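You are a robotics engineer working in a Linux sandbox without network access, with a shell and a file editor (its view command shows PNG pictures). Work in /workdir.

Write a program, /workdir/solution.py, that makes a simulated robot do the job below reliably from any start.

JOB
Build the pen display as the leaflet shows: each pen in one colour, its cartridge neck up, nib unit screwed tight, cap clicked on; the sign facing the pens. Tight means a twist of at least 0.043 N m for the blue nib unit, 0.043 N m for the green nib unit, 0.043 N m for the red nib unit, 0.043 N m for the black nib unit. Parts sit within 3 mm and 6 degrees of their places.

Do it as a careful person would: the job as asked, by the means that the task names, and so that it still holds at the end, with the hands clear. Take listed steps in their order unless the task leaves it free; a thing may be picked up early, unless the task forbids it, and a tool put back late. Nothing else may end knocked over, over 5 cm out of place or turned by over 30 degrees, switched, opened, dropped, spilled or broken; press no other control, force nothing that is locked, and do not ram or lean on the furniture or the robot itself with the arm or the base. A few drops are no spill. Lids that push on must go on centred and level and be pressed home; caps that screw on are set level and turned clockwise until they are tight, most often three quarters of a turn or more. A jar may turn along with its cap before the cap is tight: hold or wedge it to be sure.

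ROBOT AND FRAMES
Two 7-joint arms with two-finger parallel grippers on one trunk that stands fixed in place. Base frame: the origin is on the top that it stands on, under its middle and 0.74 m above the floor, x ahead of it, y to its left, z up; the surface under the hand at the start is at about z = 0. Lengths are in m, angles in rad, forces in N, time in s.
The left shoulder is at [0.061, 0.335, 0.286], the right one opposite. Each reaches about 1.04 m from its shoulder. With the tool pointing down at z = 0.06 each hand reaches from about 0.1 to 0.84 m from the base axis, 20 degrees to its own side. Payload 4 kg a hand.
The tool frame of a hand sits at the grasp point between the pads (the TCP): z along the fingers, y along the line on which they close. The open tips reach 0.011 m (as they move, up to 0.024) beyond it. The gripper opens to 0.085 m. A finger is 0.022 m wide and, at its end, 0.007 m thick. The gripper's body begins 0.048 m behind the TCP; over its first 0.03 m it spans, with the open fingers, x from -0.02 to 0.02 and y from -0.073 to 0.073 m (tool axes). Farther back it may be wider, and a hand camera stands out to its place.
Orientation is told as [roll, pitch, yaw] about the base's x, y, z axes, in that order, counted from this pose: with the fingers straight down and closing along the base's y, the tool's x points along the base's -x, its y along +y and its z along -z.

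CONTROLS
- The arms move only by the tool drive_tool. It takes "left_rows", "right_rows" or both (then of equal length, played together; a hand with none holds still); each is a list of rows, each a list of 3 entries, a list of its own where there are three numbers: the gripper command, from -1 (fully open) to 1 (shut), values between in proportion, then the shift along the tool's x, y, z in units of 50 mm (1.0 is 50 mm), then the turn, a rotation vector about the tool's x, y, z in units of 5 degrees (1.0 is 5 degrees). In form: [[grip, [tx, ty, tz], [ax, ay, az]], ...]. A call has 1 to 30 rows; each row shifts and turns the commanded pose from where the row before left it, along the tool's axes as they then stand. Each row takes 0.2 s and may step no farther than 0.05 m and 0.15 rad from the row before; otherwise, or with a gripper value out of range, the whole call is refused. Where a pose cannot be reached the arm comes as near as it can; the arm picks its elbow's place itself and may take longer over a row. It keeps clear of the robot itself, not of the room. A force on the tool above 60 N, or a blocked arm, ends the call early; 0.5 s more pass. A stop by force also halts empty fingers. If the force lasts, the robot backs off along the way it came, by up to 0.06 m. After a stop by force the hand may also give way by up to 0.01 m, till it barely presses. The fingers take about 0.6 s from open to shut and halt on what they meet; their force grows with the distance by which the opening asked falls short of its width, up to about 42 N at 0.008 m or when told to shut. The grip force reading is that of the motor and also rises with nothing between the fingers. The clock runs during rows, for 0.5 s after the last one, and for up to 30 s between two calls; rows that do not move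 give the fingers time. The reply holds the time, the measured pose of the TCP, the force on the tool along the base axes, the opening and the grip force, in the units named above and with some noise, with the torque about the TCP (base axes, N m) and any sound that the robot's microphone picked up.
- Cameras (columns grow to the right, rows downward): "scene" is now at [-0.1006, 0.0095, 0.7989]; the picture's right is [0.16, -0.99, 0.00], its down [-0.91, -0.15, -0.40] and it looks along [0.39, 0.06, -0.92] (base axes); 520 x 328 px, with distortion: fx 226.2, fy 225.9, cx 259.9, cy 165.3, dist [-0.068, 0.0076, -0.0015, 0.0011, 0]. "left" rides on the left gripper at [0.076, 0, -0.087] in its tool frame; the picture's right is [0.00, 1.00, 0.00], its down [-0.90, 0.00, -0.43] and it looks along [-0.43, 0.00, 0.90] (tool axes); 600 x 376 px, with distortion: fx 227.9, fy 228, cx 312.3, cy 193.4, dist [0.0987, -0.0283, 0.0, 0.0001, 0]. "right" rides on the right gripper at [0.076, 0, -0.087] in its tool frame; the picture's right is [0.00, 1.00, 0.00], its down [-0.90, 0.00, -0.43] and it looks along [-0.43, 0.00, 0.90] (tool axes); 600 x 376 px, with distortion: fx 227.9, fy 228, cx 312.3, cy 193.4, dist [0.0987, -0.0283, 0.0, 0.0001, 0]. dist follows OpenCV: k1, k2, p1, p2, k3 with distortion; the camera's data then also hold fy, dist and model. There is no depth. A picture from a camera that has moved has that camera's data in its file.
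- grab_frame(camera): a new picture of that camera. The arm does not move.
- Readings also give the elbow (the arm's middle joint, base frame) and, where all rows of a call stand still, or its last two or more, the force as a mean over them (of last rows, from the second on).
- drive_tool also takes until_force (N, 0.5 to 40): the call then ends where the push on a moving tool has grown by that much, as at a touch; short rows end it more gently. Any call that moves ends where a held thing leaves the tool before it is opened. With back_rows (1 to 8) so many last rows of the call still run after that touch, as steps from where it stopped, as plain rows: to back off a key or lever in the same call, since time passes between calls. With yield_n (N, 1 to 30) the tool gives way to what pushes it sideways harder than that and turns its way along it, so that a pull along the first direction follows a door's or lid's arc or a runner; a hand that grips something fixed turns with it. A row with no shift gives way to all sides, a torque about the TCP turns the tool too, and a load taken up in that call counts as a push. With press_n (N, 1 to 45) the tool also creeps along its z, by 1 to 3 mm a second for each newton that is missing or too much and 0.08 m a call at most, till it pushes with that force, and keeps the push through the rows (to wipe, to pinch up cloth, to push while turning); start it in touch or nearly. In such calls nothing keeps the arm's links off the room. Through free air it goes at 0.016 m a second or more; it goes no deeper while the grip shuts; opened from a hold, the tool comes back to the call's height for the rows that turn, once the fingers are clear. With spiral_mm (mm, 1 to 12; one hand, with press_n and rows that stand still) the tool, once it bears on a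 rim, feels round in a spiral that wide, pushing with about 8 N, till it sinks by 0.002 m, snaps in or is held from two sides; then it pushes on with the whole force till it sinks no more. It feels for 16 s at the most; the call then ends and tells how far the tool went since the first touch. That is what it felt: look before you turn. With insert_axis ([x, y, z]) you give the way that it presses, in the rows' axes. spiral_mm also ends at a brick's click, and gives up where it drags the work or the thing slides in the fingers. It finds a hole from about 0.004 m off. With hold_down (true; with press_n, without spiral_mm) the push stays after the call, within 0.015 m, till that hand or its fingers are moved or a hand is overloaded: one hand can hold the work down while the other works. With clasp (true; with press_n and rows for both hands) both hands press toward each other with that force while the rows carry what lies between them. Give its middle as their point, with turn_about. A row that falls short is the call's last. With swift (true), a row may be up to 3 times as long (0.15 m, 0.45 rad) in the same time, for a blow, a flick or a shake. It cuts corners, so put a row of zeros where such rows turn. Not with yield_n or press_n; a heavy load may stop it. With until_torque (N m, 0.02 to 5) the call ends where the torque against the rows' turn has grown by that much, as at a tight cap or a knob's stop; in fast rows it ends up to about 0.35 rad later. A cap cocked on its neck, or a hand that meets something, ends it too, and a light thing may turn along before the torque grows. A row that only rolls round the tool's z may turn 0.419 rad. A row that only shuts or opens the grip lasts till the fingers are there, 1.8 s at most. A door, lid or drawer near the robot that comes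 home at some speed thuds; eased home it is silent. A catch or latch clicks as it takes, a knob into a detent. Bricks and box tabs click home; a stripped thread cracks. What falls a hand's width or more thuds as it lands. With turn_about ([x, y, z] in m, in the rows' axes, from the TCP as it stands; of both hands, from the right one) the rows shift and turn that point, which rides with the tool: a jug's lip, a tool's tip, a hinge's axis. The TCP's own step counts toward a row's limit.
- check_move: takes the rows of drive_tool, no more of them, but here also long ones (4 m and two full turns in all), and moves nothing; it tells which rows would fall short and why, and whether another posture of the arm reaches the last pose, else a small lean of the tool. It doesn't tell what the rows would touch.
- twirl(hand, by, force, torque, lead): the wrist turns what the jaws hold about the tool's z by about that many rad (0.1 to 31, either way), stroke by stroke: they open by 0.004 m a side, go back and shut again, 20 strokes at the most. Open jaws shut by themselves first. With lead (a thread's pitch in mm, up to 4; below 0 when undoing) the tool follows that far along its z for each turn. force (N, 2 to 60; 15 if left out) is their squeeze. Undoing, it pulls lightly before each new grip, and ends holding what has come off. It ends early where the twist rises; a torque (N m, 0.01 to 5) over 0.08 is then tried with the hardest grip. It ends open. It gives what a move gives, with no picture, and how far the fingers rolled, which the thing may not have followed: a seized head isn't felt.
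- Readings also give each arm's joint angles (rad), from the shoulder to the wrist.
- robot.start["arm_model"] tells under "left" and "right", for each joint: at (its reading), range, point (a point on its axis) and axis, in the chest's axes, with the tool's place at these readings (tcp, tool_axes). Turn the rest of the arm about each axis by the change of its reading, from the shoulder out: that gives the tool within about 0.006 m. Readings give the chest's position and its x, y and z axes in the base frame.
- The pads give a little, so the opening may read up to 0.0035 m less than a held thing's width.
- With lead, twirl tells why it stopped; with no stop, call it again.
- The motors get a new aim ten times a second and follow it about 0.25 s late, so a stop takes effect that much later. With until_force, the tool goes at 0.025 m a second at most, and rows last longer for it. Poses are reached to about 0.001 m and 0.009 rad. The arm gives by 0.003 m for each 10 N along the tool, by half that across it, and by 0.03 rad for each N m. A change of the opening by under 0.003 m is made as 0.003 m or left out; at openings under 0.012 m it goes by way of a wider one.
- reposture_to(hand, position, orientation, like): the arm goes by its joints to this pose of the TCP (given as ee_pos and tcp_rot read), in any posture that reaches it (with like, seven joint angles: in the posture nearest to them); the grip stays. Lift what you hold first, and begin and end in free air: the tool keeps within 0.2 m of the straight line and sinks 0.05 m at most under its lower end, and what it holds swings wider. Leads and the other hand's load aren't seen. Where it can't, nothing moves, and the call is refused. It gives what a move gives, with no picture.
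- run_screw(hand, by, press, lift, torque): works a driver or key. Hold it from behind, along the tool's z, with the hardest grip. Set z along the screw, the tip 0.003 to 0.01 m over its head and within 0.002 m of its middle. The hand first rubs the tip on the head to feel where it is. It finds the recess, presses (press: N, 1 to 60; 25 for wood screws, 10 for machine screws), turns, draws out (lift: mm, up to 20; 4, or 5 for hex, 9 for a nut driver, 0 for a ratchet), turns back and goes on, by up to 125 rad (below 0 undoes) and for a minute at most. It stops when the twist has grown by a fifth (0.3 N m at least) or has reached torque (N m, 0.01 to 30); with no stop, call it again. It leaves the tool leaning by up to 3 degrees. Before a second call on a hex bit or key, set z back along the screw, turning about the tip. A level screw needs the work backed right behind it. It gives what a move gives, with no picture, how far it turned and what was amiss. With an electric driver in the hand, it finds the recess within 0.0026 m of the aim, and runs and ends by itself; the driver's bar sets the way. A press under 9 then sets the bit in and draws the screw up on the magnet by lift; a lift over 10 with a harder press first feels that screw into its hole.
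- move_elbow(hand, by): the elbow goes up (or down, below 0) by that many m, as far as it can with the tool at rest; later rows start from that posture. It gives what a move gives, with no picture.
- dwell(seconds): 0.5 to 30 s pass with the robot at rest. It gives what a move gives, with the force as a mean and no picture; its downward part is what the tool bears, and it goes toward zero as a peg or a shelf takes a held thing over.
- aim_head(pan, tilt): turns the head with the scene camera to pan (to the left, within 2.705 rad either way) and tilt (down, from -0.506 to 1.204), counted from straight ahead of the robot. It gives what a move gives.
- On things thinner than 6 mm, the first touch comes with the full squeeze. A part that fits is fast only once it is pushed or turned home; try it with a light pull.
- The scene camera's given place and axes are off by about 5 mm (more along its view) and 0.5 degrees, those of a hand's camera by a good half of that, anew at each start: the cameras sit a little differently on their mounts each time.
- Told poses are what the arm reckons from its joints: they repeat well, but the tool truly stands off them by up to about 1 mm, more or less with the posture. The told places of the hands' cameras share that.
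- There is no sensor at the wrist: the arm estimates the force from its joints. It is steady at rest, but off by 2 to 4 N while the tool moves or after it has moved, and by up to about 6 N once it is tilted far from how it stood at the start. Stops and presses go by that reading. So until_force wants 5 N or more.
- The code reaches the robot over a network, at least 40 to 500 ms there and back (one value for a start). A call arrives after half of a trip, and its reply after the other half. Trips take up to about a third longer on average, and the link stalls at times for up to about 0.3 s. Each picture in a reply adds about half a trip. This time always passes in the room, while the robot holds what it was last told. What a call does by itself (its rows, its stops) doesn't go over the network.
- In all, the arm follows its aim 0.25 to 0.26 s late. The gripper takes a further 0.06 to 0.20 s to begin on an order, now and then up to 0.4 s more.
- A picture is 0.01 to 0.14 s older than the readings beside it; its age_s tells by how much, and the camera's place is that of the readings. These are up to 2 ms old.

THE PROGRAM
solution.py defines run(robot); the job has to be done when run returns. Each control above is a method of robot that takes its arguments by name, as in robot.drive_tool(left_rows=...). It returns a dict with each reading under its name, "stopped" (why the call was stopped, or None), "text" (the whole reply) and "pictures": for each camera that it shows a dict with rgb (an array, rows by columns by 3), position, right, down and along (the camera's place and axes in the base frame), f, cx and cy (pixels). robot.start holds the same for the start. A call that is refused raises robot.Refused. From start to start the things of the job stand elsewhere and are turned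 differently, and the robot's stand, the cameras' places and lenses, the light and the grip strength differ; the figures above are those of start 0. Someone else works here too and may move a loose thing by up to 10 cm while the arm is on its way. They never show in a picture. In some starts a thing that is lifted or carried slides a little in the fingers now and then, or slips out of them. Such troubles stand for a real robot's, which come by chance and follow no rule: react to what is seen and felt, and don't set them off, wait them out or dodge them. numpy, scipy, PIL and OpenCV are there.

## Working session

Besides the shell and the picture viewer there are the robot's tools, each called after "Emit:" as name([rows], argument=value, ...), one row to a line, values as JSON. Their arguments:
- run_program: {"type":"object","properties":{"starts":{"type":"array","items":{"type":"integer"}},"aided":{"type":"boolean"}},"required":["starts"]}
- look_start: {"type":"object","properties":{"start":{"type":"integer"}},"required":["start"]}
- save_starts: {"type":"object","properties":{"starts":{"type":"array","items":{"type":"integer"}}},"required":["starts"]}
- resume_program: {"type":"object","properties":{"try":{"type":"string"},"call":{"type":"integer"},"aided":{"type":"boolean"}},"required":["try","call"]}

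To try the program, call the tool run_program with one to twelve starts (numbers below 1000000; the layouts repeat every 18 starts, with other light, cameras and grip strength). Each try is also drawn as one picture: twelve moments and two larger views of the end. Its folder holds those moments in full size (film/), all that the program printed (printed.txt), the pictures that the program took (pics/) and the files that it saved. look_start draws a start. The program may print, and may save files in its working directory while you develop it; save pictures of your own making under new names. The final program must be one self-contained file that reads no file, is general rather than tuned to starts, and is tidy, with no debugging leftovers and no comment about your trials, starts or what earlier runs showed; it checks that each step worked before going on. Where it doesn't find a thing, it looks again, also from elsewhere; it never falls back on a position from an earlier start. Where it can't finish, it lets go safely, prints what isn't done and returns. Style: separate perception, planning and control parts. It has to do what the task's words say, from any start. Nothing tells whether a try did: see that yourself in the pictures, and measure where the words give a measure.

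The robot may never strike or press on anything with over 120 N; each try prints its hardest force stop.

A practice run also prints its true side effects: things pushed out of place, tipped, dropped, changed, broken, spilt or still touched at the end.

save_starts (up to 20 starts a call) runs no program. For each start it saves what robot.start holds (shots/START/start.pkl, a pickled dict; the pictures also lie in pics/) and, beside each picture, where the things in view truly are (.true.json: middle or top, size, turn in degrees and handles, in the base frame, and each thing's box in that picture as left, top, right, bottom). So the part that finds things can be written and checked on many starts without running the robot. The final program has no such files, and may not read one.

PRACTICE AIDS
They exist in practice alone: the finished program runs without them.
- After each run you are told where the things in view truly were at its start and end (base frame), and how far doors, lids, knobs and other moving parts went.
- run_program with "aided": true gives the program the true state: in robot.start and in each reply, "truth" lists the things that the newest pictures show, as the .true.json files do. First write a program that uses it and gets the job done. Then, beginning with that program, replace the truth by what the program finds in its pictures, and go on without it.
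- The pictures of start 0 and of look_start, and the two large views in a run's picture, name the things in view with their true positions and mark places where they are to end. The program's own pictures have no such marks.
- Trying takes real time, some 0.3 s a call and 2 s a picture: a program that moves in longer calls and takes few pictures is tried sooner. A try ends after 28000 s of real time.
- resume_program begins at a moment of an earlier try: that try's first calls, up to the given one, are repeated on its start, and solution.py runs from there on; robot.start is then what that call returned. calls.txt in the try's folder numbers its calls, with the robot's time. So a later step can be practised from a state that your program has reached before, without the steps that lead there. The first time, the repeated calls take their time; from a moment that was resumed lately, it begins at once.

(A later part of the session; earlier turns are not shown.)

View /workdir/pics/a.png

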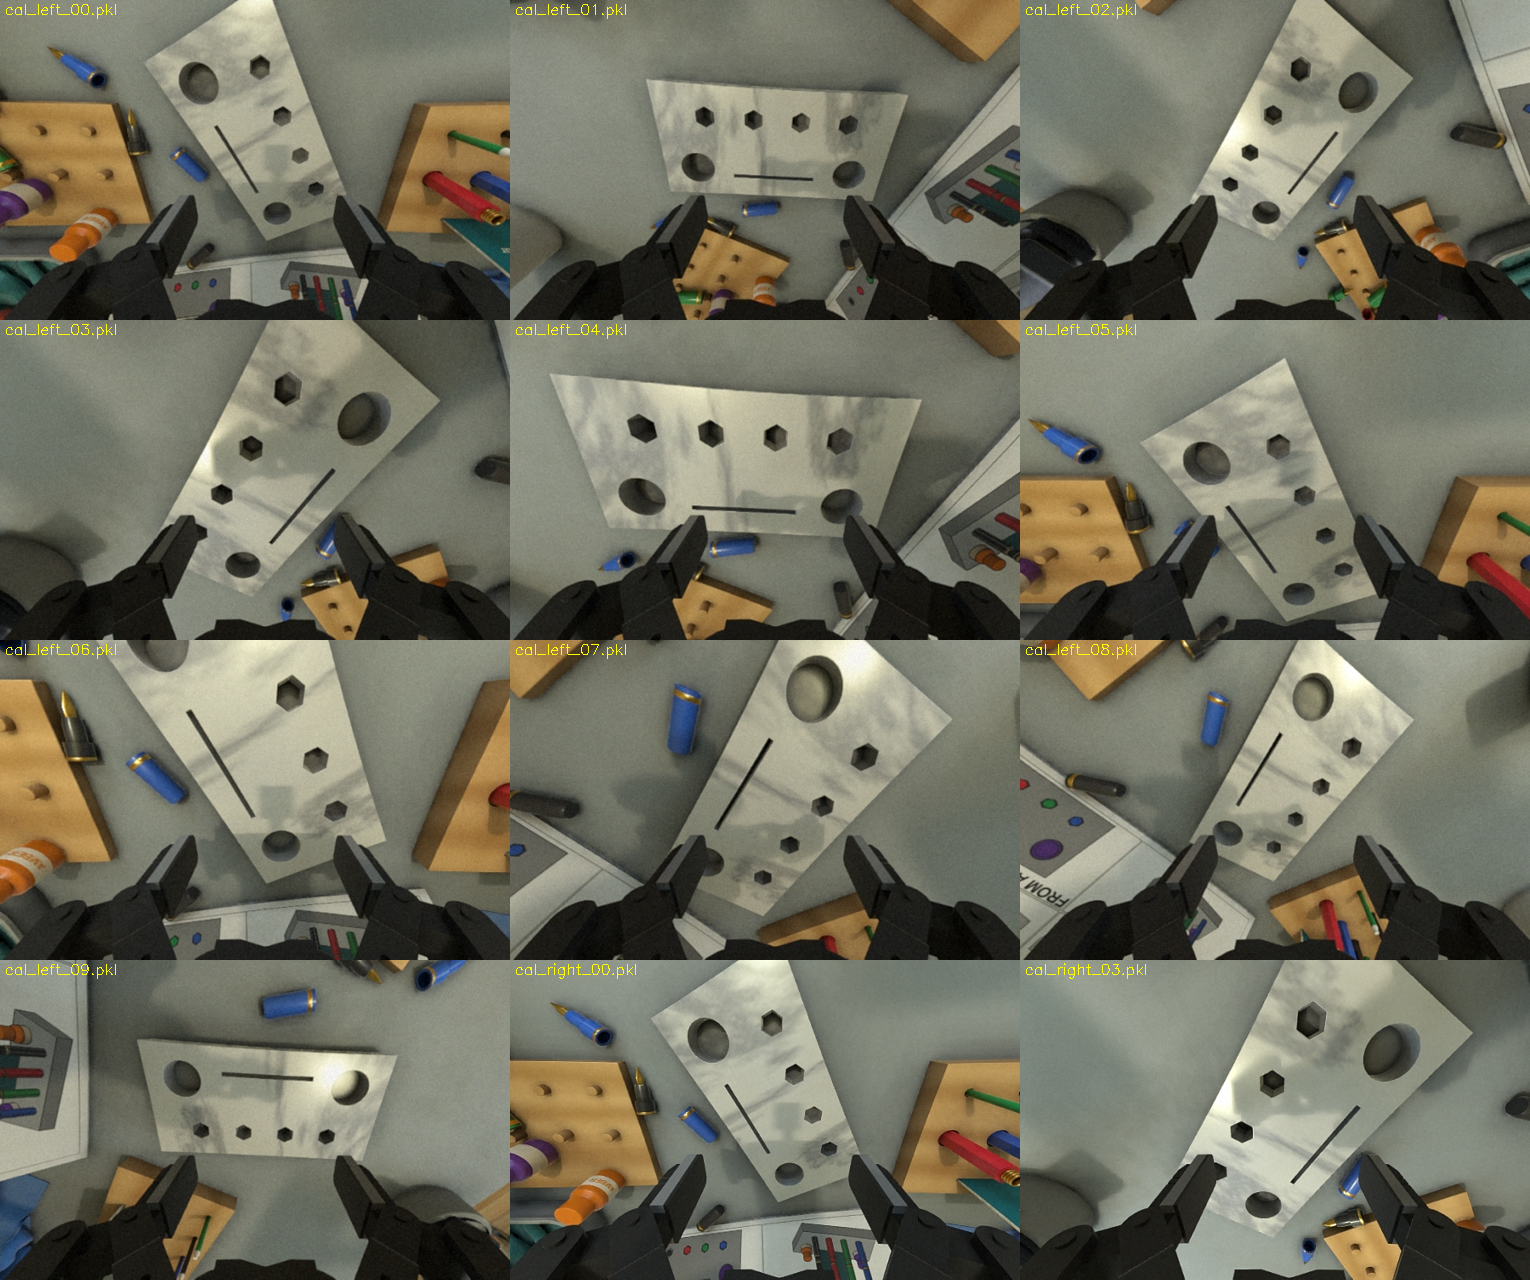

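View /workdir/pics/b.png

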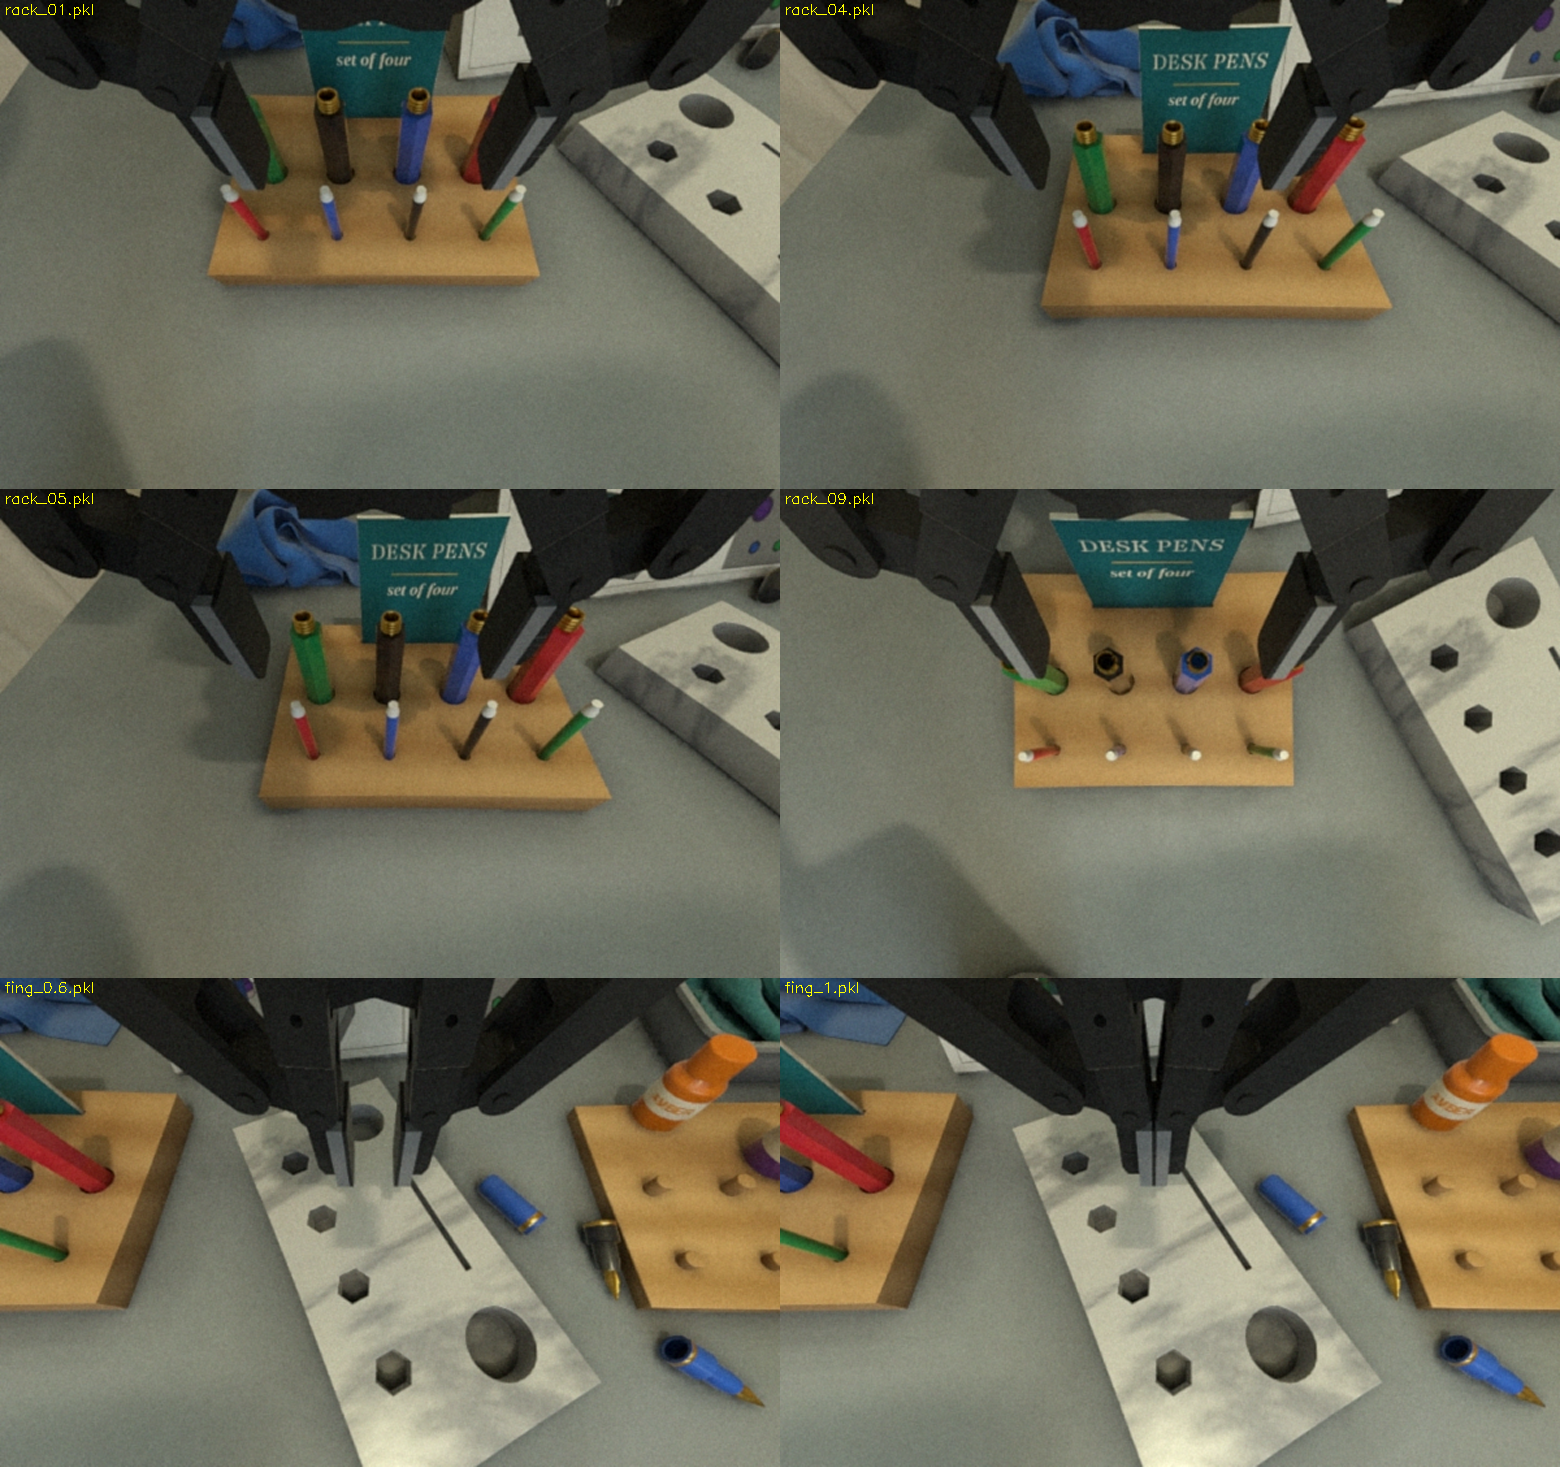

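```bash
cd /workdir/dev; cat > met.py <<'E'
import numpy as np,pickle,cv2
from scipy.spatial.transform import Rotation as Rot
from scipy.ndimage import map_coordinates,gaussian_filter
D=np.pi/180
def rot(v): return Rot.from_rotvec(v).as_matrix()
class V:
    def __init__(s,f):
        r=pickle.load(open(f,'rb')); s.name,p=list(r['pictures'].items())[0]; s.p=p
        s.rgb=p['rgb']; s.im=p['rgb'].astype(np.float32)
        C=np.c_[p['right'],p['down'],p['along']]; u,_,vt=np.linalg.svd(C); s.C0=u@vt; s.t0=np.array(p['position'])
        s.set(np.zeros(6))
    def set(s,m): s.C=s.C0@rot(m[3:]); s.t=s.t0+s.C0@m[:3]
    def proj(s,P):
        q=(P-s.t)@s.C; x=q[...,0]/q[...,2]; y=q[...,1]/q[...,2]; p=s.p; k1,k2,p1,p2,k3=p['dist']
        r2=x*x+y*y; g=1+k1*r2+k2*r2*r2+k3*r2**3
        return np.stack([p['f']*(x*g+2*p1*x*y+p2*(r2+2*x*x))+p['cx'],p['fy']*(y*g+p1*(r2+2*y*y)+2*p2*x*y)+p['cy']],-1)
    def rect(s,o,ex,ey,w,h,res):
        u,v=np.meshgrid((np.arange(w)-w/2)*res,(np.arange(h)-h/2)*res)
        uv=s.proj(o+u[...,None]*ex+v[...,None]*ey).astype(np.float32)
        return cv2.remap(s.rgb,uv[...,0],uv[...,1],cv2.INTER_CUBIC)
E
cat > m1.py <<'E'
from met import *
R='../runs/004_start0/'
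a=-153*D; ex=np.array([np.cos(a),np.sin(a),0]); ey=np.array([-np.sin(a),np.cos(a),0])
ims=[]
for f in ['cal_left_04','cal_right_04']:
    v=V(R+f+'.pkl'); im=v.rect(np.array([0.296,-0.034,0.03]),ex,-ey,1300,700,0.0002).copy()
    for k in range(-12,13): cv2.line(im,(650+50*k,0),(650+50*k,700),(255,0,0) if k==0 else (0,160,255),1)
    for k in range(-6,7): cv2.line(im,(0,350+50*k),(1300,350+50*k),(255,0,0) if k==0 else (0,160,255),1)
    ims.append(im)
cv2.imwrite('../pics/a.png',np.vstack(ims)[:,:,::-1])
E
python3 m1.py
```

```text
(no output)
```

View /workdir/pics/a.png

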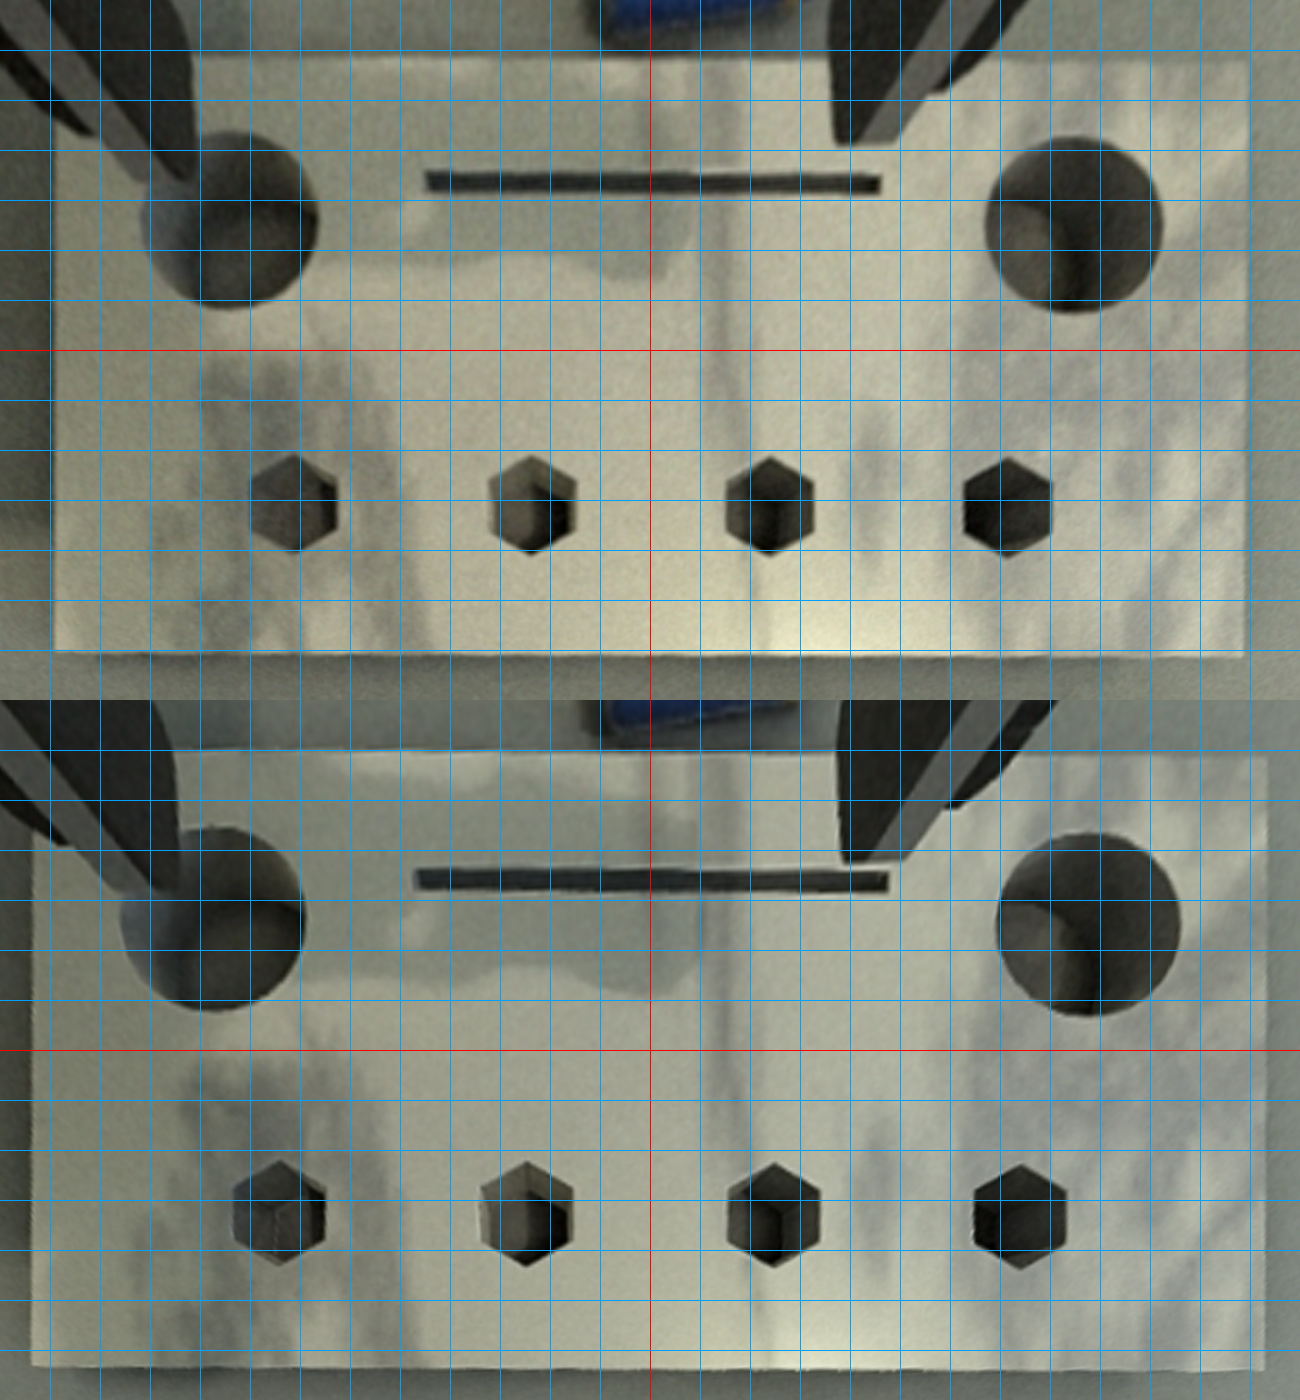

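```bash
cd /workdir/dev; cat > m2.py <<'E'
from met import *
from scipy.optimize import least_squares
R='../runs/004_start0/'
np.set_printoptions(suppress=True,precision=2,linewidth=150)
def poly(c,n):
    P=[];N=[]
    for a,b,k in zip(c,np.roll(c,-1,0),n):
        t=np.linspace(.2,.8,k) if k<6 else np.linspace(.04,.96,k); d=(b-a)/np.linalg.norm(b-a)
        P+=list(a+t[:,None]*(b-a)); N+=[[d[1],-d[0]]]*k
    return np.array(P),np.array(N)
def model(g):
    hx,hy,af,wx,wy,wr,sy,sl,sw,L,W=g
    Ps=[];Ns=[]
    for x in (-1.5,-.5,.5,1.5):
        a=np.arange(6)*60*D+30*D; P,N=poly(np.c_[x*hx+af/2/np.cos(30*D)*np.cos(a),hy+af/2/np.cos(30*D)*np.sin(a)],[3]*6); Ps.append(P);Ns.append(N)
    for x in (-1,1):
        a=np.arange(36)*10*D; N=np.c_[np.cos(a),np.sin(a)]; Ps.append([x*wx,wy]+wr*N);Ns.append(N)
    P,N=poly(np.array([[-sl,-sw],[sl,-sw],[sl,sw],[-sl,sw]])/2+[0,sy],[20,1,20,1]);Ps.append(P);Ns.append(N)
    P,N=poly(np.array([[-L,-W],[L,-W],[L,W],[-L,W]])/2,[30,15,30,15]);Ps.append(P);Ns.append(-N)
    P=np.vstack(Ps)/1000;N=np.vstack(Ns)
    return np.c_[P,np.zeros(len(P))],np.c_[N,np.zeros(len(P))]
g0=np.array([48,-32,18,85,25,18,33,92,4.4,240,120.])
res={}
for h in ['left','right']:
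    vs=[V(R+f'cal_{h}_{k:02d}.pkl') for k in range(13)]
    for v in vs: v.g=gaussian_filter(v.im.mean(2),0.6)
    def setup(x):
        for i,v in enumerate(vs):
            v.set(x[4:10]*[.001,.001,.001,D,D,D]); e=x[21+6*i:27+6*i]; v.t=v.t+e[:3]/1000; v.C=rot(e[3:]*D)@v.C
        P,N=model(g0+x[10:21]); Q=rot([0,0,(-153+x[3])*D])
        return P@Q.T+np.array([.296,-.034,.03])+x[:3]/1000,N@Q.T
    x=np.zeros(21+6*13)
    for it,reach in enumerate([9,6,4,2,1.5,1.5]):
        P,N=setup(x); obs=[]
        for v in vs:
            uv=v.proj(P); T=np.cross([0,0,1],N); t=v.proj(P+T*1e-4)-uv; t/=np.linalg.norm(t,axis=1)[:,None]; n=np.c_[t[:,1],-t[:,0]]
            n*=np.sign(((v.proj(P+N*1e-4)-uv)*n).sum(1))[:,None]
            s=np.arange(-reach-1,reach+1.01,.25); q=uv[:,None]+n[:,None]*s[None,:,None]
            pr=map_coordinates(v.g,[q[...,1],q[...,0]],order=3,mode='nearest'); gr=pr[:,4:]-pr[:,:-4]; k=gr[:,1:-1].argmax(1)+1; i=np.arange(len(k))
            a,b,c=gr[i,k-1],gr[i,k],gr[i,k+1]; off=s[k+2]+.25*np.clip(.5*(a-c)/(a-2*b+c-1e-9),-1,1)
            ok=(uv[:,0]>5)&(uv[:,0]<595)&(uv[:,1]>5)&(uv[:,1]<220)&(b>6)&(abs(off)<reach)
            obs.append((ok,(uv+n*off[:,None])[ok],n[ok]))
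        def f(x):
            P,N=setup(x)
            r=[((v.proj(P[ok])-q)*n).sum(1) for v,(ok,q,n) in zip(vs,obs)]
            sc=max(.3,reach/5); r=np.concatenate(r); f.r=r
            r=np.sign(r)*np.sqrt(np.log1p((r/sc)**2))
            return np.r_[r,x[:3]/5,x[4:7]/5,x[10:21]/([1]*9+[.01,.01] if it>2 else .01),(x[21:].reshape(-1,6)/([.15,.15,.15,.03,.03,.03])).ravel()]
        x=least_squares(f,x,max_nfev=8).x; f(x)
    print(h,'rms',np.median(abs(f.r))*1.48,len(f.r),'stand',x[:4],'mount',x[4:10]);print('geom',g0+x[10:21]); print(x[21:].reshape(-1,6)); res[h]=x[4:10]*[.001,.001,.001,D,D,D]
pickle.dump(res,open('mount0.pkl','wb'))
E
time python3 m2.py
```

```text
left rms 0.152968123378866 2410 stand [-0.17  0.49  0.48 -0.17] mount [ 0.33  1.3  -1.16  0.16 -0.03 -0.13]
geom [ 48.07 -30.01  17.64  85.07  27.02  17.93  35.02  91.83   3.95 240.   120.  ]
[[ 0.09 -0.01  0.06 -0.01 -0.01 -0.05]
 [ 0.03  0.15  0.12  0.01 -0.02 -0.03]
 [-0.02 -0.01 -0.08 -0.01  0.    0.04]
 [-0.27  0.11 -0.15 -0.    0.03 -0.01]
 [ 0.21  0.05  0.11 -0.01  0.   -0.01]
 [-0.07 -0.05 -0.04 -0.01  0.01 -0.01]
 [ 0.05  0.01 -0.14  0.    0.   -0.01]
 [ 0.03 -0.04 -0.    0.    0.01  0.02]
 [ 0.06  0.04 -0.07 -0.    0.    0.01]
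 [-0.08 -0.18  0.19 -0.02  0.02 -0.02]
 [-0.04 -0.01 -0.02 -0.01  0.01  0.03]
 [ 0.    0.04 -0.02  0.01  0.    0.01]
 [ 0.   -0.11  0.03 -0.02  0.01  0.01]]
right rms 0.13524982400227628 2390 stand [ 0.21 -0.58 -0.33 -0.13] mount [-0.58  1.99  5.62 -0.01 -0.05 -0.15]
geom [ 48.08 -30.04  17.87  85.12  27.03  18.04  35.06  92.12   4.18 240.   119.99]
[[ 0.02  0.06  0.1   0.    0.   -0.01]
 [ 0.17  0.08  0.06 -0.01 -0.01  0.01]
 [-0.03 -0.06 -0.06 -0.02  0.01  0.01]
 [-0.09  0.06 -0.08 -0.01  0.01 -0.01]
 [ 0.03 -0.02 -0.17 -0.01  0.04 -0.  ]
 [-0.19 -0.11 -0.03 -0.01  0.02 -0.01]
 [ 0.05 -0.16  0.01 -0.02  0.   -0.01]
 [-0.03 -0.08 -0.02 -0.    0.01  0.03]
 [ 0.24  0.1   0.04  0.02 -0.01 -0.  ]
 [-0.06 -0.06 -0.17 -0.02  0.02 -0.02]
 [-0.07  0.13  0.08  0.03  0.02  0.01]
 [-0.02 -0.07  0.28 -0.02  0.02 -0.01]
 [-0.04  0.14 -0.05  0.01  0.01  0.03]]
real	0m17.194s
user	0m26.209s
sys	0m0.266s
```

```bash
cd /workdir/dev; cat >> met.py <<'E'
def grid(im,step,c=None):
    im=np.ascontiguousarray(im); H,W=im.shape[:2]; o=im.copy()
    for k in range(-40,41):
        cv2.line(o,(W//2+step*k,0),(W//2+step*k,H),(255,0,0) if k==0 else (0,200,255),1)
        cv2.line(o,(0,H//2+step*k),(W,H//2+step*k),(255,0,0) if k==0 else (0,200,255),1)
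    return cv2.addWeighted(im,.65,o,.35,0)
E
cat > m3.py <<'E'
from met import *
R='../runs/004_start0/'
M=pickle.load(open('mount0.pkl','rb'))
def L(f): v=V(R+f+'.pkl'); v.set(M[v.name]); return v
X,Y,Z=np.eye(3)
ims=[]
def side(f,c,w=300,h=1000):
    v=L(f); d=np.array(c)-v.t; d[2]=0; d/=np.linalg.norm(d); print(f,v.t,np.degrees(np.arctan2(v.t[2]-c[2],np.linalg.norm((np.array(c)-v.t)[:2]))))
    return grid(v.rect(np.array(c),np.cross(d,Z),-Z,w,h,0.0001),50)
ims=[side('rack_05',[.335,.255,.05]),side('rack_05',[.335,.305,.05]),side('rack_05',[.283,.255,.05],200),side('rack_05',[.283,.305,.05],200),side('peg_07',[.402,-.251,.05],500)]
cv2.imwrite('../pics/a.png',np.hstack(ims)[:,:,::-1])
def flat(f,c,yaw,tilt,w=640,h=300):
    v=L(f); a=np.array([np.cos(yaw*D)*np.sin(tilt*D),np.sin(yaw*D)*np.sin(tilt*D),np.cos(tilt*D)]); d=np.array(c)-v.t; e=np.cross(d,a); e/=np.linalg.norm(e)
    print(f,np.linalg.norm(d),np.degrees(np.arccos(d@a/np.linalg.norm(d))))
    return grid(v.rect(np.array(c),a,e,w,h,0.0001),50)
ims=[flat('peg_02',[.219,-.221,.006],-127,99),flat('peg_01',[.219,-.221,.006],-127,99),flat('cal_right_07',[.326,-.129,.009],38,90),flat('cal_right_04',[.326,-.129,.009],38,90)]
v=L('rack_09'); r=grid(v.rect(np.array([.335,.23,.03]),-Y,-X,640,600,0.0004),25)
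v=L('peg_00'); r2=grid(v.rect(np.array([.335,-.3,.012]),-Y,-X,640,600,0.0004),25)
cv2.imwrite('../pics/b.png',np.vstack([np.hstack(ims[:2]),np.hstack(ims[2:]),np.hstack([r,r2])])[:,:,::-1])
E
python3 m3.py
```

```text
rack_05 [0.18985097 0.26612998 0.20118233] 46.08246942411418
rack_05 [0.18985097 0.26612998 0.20118233] 45.17464136180023
rack_05 [0.18985097 0.26612998 0.20118233] 58.179584474165836
rack_05 [0.18985097 0.26612998 0.20118233] 56.27176822284034
peg_07 [ 0.18574988 -0.26749479  0.15720315] 26.303232182477213
peg_02 0.16405420380571126 99.41207818288626
peg_01 0.18973011648226176 100.42374302066442
cal_right_07 0.18000895971620465 79.99233039610374
cal_right_04 0.22895996128844193 107.03797379601424
```

View /workdir/pics/a.png

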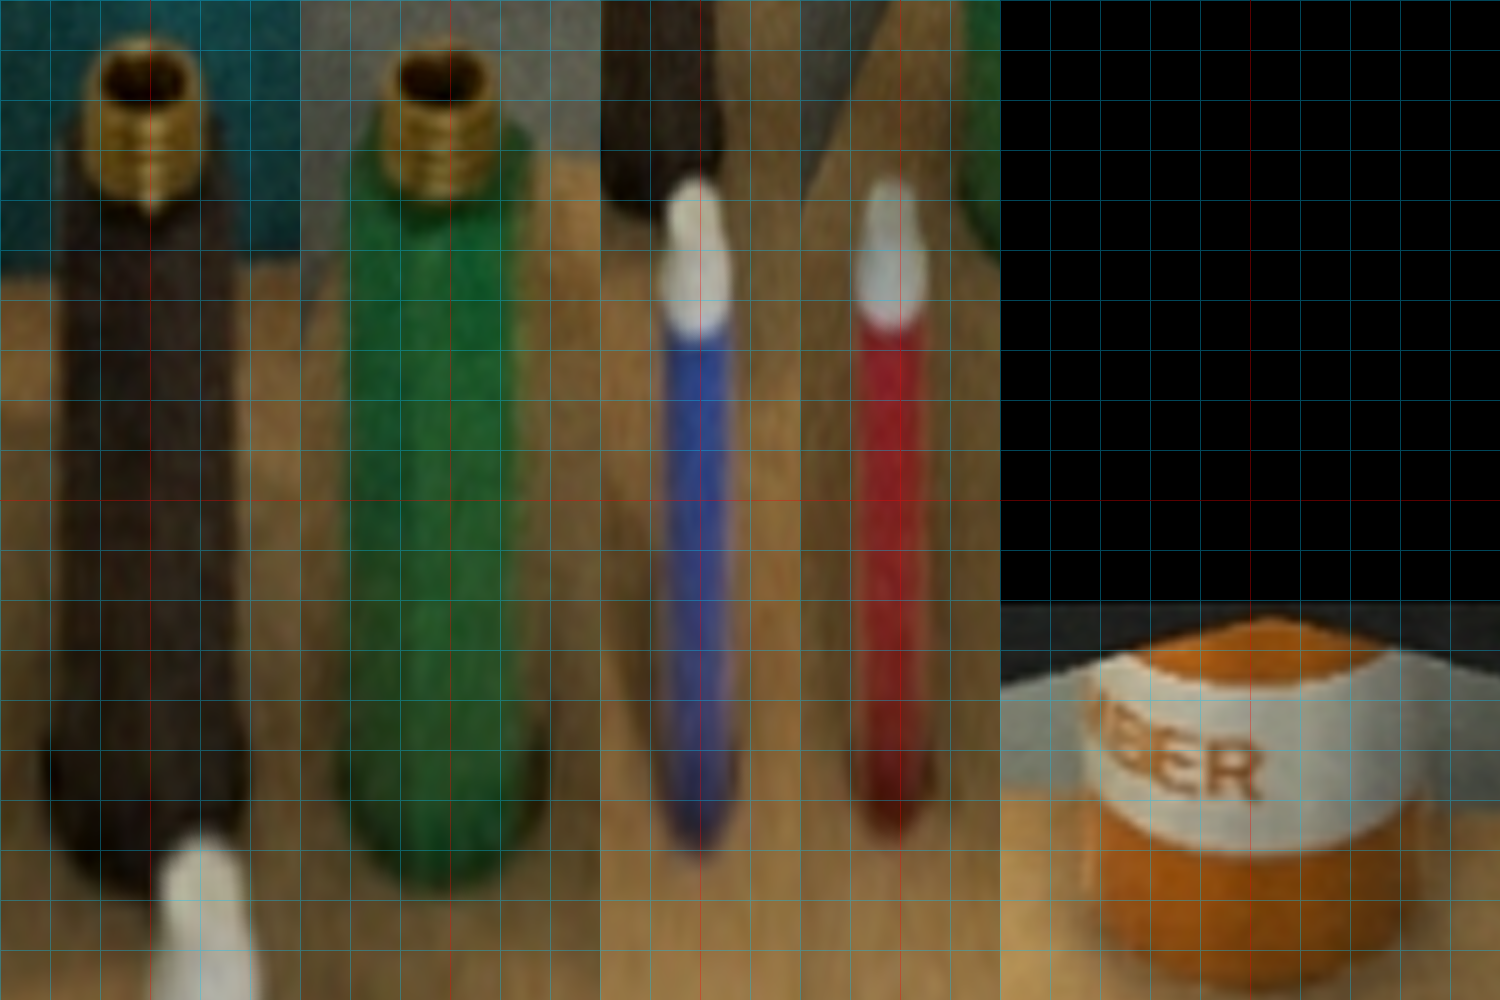

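View /workdir/pics/b.png

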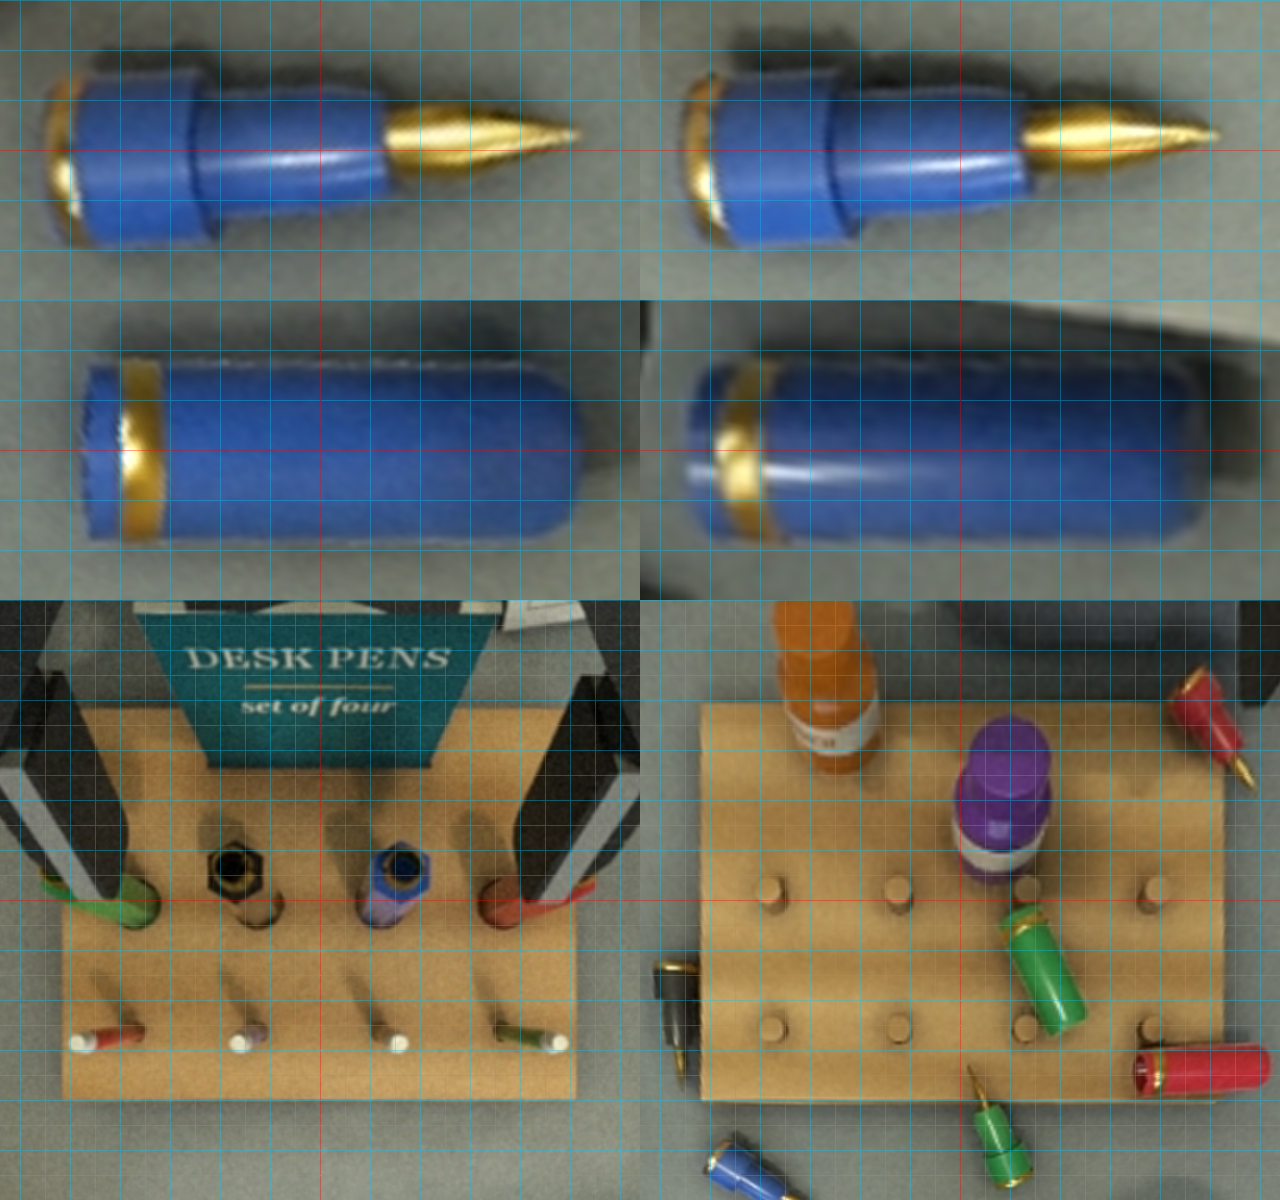

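```bash
mkdir -p /workdir/dev/src; cd /workdir/dev; cat > kin0.py <<'E'
import numpy as np, pickle
from scipy.spatial.transform import Rotation as Rot
D=np.pi/180
def rot(v):
    v=np.asarray(v,float); a=np.sqrt(v@v)
    if a<1e-12: return np.eye(3)
    x,y,z=v/a; K=np.array([[0,-z,y],[z,0,-x],[-y,x,0]]); return np.eye(3)+np.sin(a)*K+(1-np.cos(a))*K@K
class Chain:
    def __init__(s,m,chest):
        s.at=np.array(m['at']); s.lo,s.hi=np.array(m['range']).T; s.pt=np.array(m['point'])+chest; s.ax=np.array(m['axis']); s.ax/=np.linalg.norm(s.ax,axis=1)[:,None]
        s.p=np.array(m['tcp'])+chest; u,_,vt=np.linalg.svd(np.array(m['tool_axes']).T); s.R=u@vt
    def fk(s,q):
        R=np.eye(3);t=np.zeros(3);P=[];A=[]
        for i in range(7):
            P.append(R@s.pt[i]+t);A.append(R@s.ax[i]); r=rot(s.ax[i]*(q[i]-s.at[i])); t=t+R@(s.pt[i]-r@s.pt[i]); R=R@r
        return R@s.p+t,R@s.R,np.array(P),np.array(A)
    def ik(s,p,R,q,pref=None,w=None,n=60):
        q=np.array(q,float); pref=q.copy() if pref is None else pref
        for it in range(n):
            a,B,P,A=s.fk(q); e=np.r_[p-a,Rot.from_matrix(R@B.T).as_rotvec()*.3]
            J=np.vstack([np.cross(A,a-P).T,A.T*.3]); Ji=J.T@np.linalg.inv(J@J.T+1e-5*np.eye(6))
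            dq=Ji@e
            if it<n-8: dq=dq+(np.eye(7)-Ji@J)@((pref-q)*(w if w is not None else 1)*.5)
            dq*=min(1,.4/abs(dq).max()); q=q+dq; q[:6]=np.clip(q[:6],s.lo[:6],s.hi[:6])
        q[6]=(q[6]+np.pi)%(2*np.pi)-np.pi
        return q,np.linalg.norm(e)
E
cat > k1.py <<'E'
from kin0 import *
np.set_printoptions(suppress=True,precision=3,linewidth=150)
s=pickle.load(open('../shots/0/start.pkl','rb'))
ch={h:Chain(s['arm_model'][h],np.array(s['chest position'])) for h in('left','right')}
for h in ch:
  for k in (0,3,9):
    r=pickle.load(open(f'../runs/004_start0/rd_{h}_{k:02d}.pkl','rb')); p,R,P,A=ch[h].fk(r[h+'_joint angles']); print(p-r[h+'_ee_pos'],P[3]-r[h+'_elbow'])
import glob
for f in ['rdrack_04','rdrack_05','rdpeg_02','rdpeg_05','rdpeg_07']:
    r=pickle.load(open(f'../runs/004_start0/{f}.pkl','rb')); h='left' if 'rack' in f else 'right'; print(f,r[h+'_joint angles'],r[h+'_ee_pos'])
X,Y,Z=np.eye(3)
pref=np.array([0,.5,0,1.7,0,1.,0]); w=np.array([.2,.2,1,0,.3,0,0])
for c in ([.3,0,.22],[.3,-.1,.2],[.36,-.1,.2]):
  for P,Q,sg in(('right','left',1),('left','right',-1)):
    zp=np.array([0,sg,-1])/2**.5; zq=np.array([0,-sg,-1])/2**.5; a=-zq
    for v in(1,-1):
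        R=np.c_[v*a,np.cross(zp,v*a),zp]; q,e=ch[P].ik(np.array(c)-.017*zp,R,pref,pref,w); print(c,'P',P,v,q,round(e,4))
    for v in(1,-1):
        x=v*X; R=np.c_[x,np.cross(zq,x),zq]; q,e=ch[Q].ik(np.array(c)+.04*a,R,pref,pref,w); print(c,'Q',Q,v,q,round(e,4))
E
python3 k1.py; grep -n "go left" ../runs/004_start0/printed.txt | tail -12 | cut -c1-120; grep -i -m3 "short\|reach" ../runs/004_start0/printed.txt; python3 -c "
import pickle;print(pickle.load(open('../runs/004_start0/rdpeg_02.pkl','rb'))['text'][-300:])"
```

```text
[0. 0. 0.] [-0. -0.  0.]
[-0.    -0.001  0.   ] [ 0.    -0.     0.001]
[-0.001 -0.    -0.   ] [ 0. -0.  0.]
[-0.    -0.001 -0.   ] [-0. -0. -0.]
[-0. -0. -0.] [-0.    -0.001 -0.   ]
[-0. -0. -0.] [-0. -0.  0.]
rdrack_04 [-0.796, 0.524, -1.538, 2.531, 1.002, 0.752, 1.623] [0.2758, 0.2663, 0.1237]
rdrack_05 [-0.792, 0.511, -1.52, 2.527, 0.991, 0.737, 1.641] [0.2768, 0.2658, 0.1236]
rdpeg_02 [-0.572, 0.895, -1.504, 2.532, 1.18, 1.0, 1.323] [0.2557, -0.2581, 0.0788]
rdpeg_05 [-0.536, 0.937, -1.503, 2.527, 1.192, 1.03, 1.347] [0.2535, -0.253, 0.0738]
rdpeg_07 [-0.578, 0.941, -1.504, 2.529, 1.192, 1.038, 1.379] [0.2563, -0.2633, 0.0734]
[0.3, 0, 0.22] P right 1 [ 0.309  0.168 -0.09   2.324 -1.246  0.743  2.184] 0.0
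[0.3, 0, 0.22] P right -1 [ 0.309  0.168 -0.09   2.323 -1.246  0.743 -0.959] 0.0
[0.3, 0, 0.22] Q left 1 [ 0.259  0.115 -0.074  2.311 -1.153  0.81   0.547] 0.0
[0.3, 0, 0.22] Q left -1 [ 0.259  0.115 -0.074  2.31  -1.153  0.811 -2.594] 0.0
[0.3, 0, 0.22] P left 1 [ 0.307  0.168 -0.09   2.324 -1.245  0.744  2.184] 0.0
[0.3, 0, 0.22] P left -1 [ 0.307  0.168 -0.09   2.324 -1.245  0.744 -0.958] 0.0
[0.3, 0, 0.22] Q right 1 [ 0.261  0.115 -0.075  2.31  -1.154  0.809  0.546] 0.0
[0.3, 0, 0.22] Q right -1 [ 0.261  0.115 -0.075  2.31  -1.154  0.809 -2.595] 0.0
[0.3, -0.1, 0.2] P right 1 [-0.027  0.184 -0.022  2.413 -1.086  0.92   2.432] 0.0
[0.3, -0.1, 0.2] P right -1 [-0.026  0.184 -0.022  2.412 -1.086  0.92  -0.71 ] 0.0
[0.3, -0.1, 0.2] Q left 1 [ 0.522  0.261 -0.151  2.212 -1.364  0.569  0.512] 0.0
[0.3, -0.1, 0.2] Q left -1 [ 0.521  0.261 -0.151  2.212 -1.364  0.57  -2.63 ] 0.0
[0.3, -0.1, 0.2] P left 1 [ 0.568  0.318 -0.15   2.206 -1.471  0.53   2.173] 0.0
[0.3, -0.1, 0.2] P left -1 [ 0.568  0.318 -0.15   2.206 -1.47   0.53  -0.97 ] 0.0
[0.3, -0.1, 0.2] Q right 1 [-0.08   0.137 -0.006  2.384 -0.998  0.994  0.806] 0.0
[0.3, -0.1, 0.2] Q right -1 [-0.081  0.137 -0.007  2.383 -0.998  0.994 -2.335] 0.0
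[0.36, -0.1, 0.2] P right 1 [-0.044  0.292 -0.047  2.243 -1.041  0.941  2.359] 0.0
[0.36, -0.1, 0.2] P right -1 [-0.044  0.292 -0.047  2.243 -1.041  0.941 -0.784] 0.0
[0.36, -0.1, 0.2] Q left 1 [ 0.408  0.354 -0.173  2.066 -1.211  0.631  0.432] 0.0
[0.36, -0.1, 0.2] Q left -1 [ 0.408  0.354 -0.173  2.065 -1.211  0.631 -2.71 ] 0.0
[0.36, -0.1, 0.2] P left 1 [ 0.438  0.404 -0.188  2.06  -1.279  0.581  2.059] 0.0
[0.36, -0.1, 0.2] P left -1 [ 0.439  0.404 -0.188  2.06  -1.279  0.581 -1.084] 0.0
[0.36, -0.1, 0.2] Q right 1 [-0.086  0.253 -0.031  2.218 -0.976  1.007  0.746] 0.0
[0.36, -0.1, 0.2] Q right -1 [-0.086  0.253 -0.031  2.218 -0.976  1.007 -2.395] 0.0
30:go left [0.3  0.23 0.25] err [-2.1 -0.1  0.6] [-0.23 -0.23  0.11] t 105.4 F [-1.1, -0.4, -2.9] pics []
31:go left [0.3  0.23 0.15] err [-0.2  0.7 -0.1] [0.29 0.   0.17] t 106.7 F [-1.3, 1.5, 1.0] pics []
32:go left [0.27 0.23 0.12] err [ 0.2 -0.2  0.2] [ 0.4  -0.34  0.12] t 108.6 F [-0.8, 1.3, -0.1] pics []
33:go left [0.27 0.18 0.12] err [ 0.4  0.  -0.6] [-0.    0.17  0.17] t 110.7 F [-1.6, 1.6, -1.9] pics []
34:go left [0.27 0.28 0.12] err [-0.5 -0.1  0.3] [-0.29 -0.34  0.11] t 113.0 F [-0.4, -0.8, -1.1] pics []
35:go left [0.29 0.23 0.13] err [-14.1  36.3  -6.2] [ 0.11 22.09  0.04] t 116.2 F [-1.0, 2.1, -1.6] pics []
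36:go left [0.24 0.23 0.08] err [36.9 35.9 43.7] [ 0.03 27.09 -0.11] t 118.2 F [-0.6, 1.2, -1.9] pics []
37:go left [0.3  0.23 0.15] err [-0.5 -1.1  0.3] [ 0.17 -0.11 -0.11] t 120.3 F [-1.2, 4.0, -2.0] pics []
38:go left [0.33 0.23 0.15] err [ 0.2 -0.1 -0.6] [0.19 0.09 0.22] t 123.6 F [0.3, 0.7, -1.5] pics []
39:go left [0.33 0.23 0.15] err [ 0.3  0.2 -0.7] [-0.43 -0.05  0.01] t 128.3 F [1.8, -0.4, -1.0] pics []
40:go left [0.33 0.23 0.14] err [-0.1 -0.3  0.8] [ 0.26 -0.08 -0.29] t 131.8 F [-0.1, 0.2, 0.7] pics []
41:go left [0.3 0.3 0.3] err [-0.8 -0.4 -0.5] [ 0.06 -0.29  0.11] t 134.3 F [0.3, 0.2, -1.7] pics []
.07]
right_finger_gap: 0.0853
right_gripper_force: 0.0
right_joint angles: [-0.572, 0.895, -1.504, 2.532, 1.18, 1.0, 1.323]
right_elbow: [0.3272, -0.5158, 0.5537]
chest position: [-0.0001, -0.0003, 0.2858]
chest axes: [[1.0, 0.0, 0.0], [0.0, 1.0, 0.0], [0.0, 0.0, 1.0]]
head pan, tilt: [0.159, 1.162]
```

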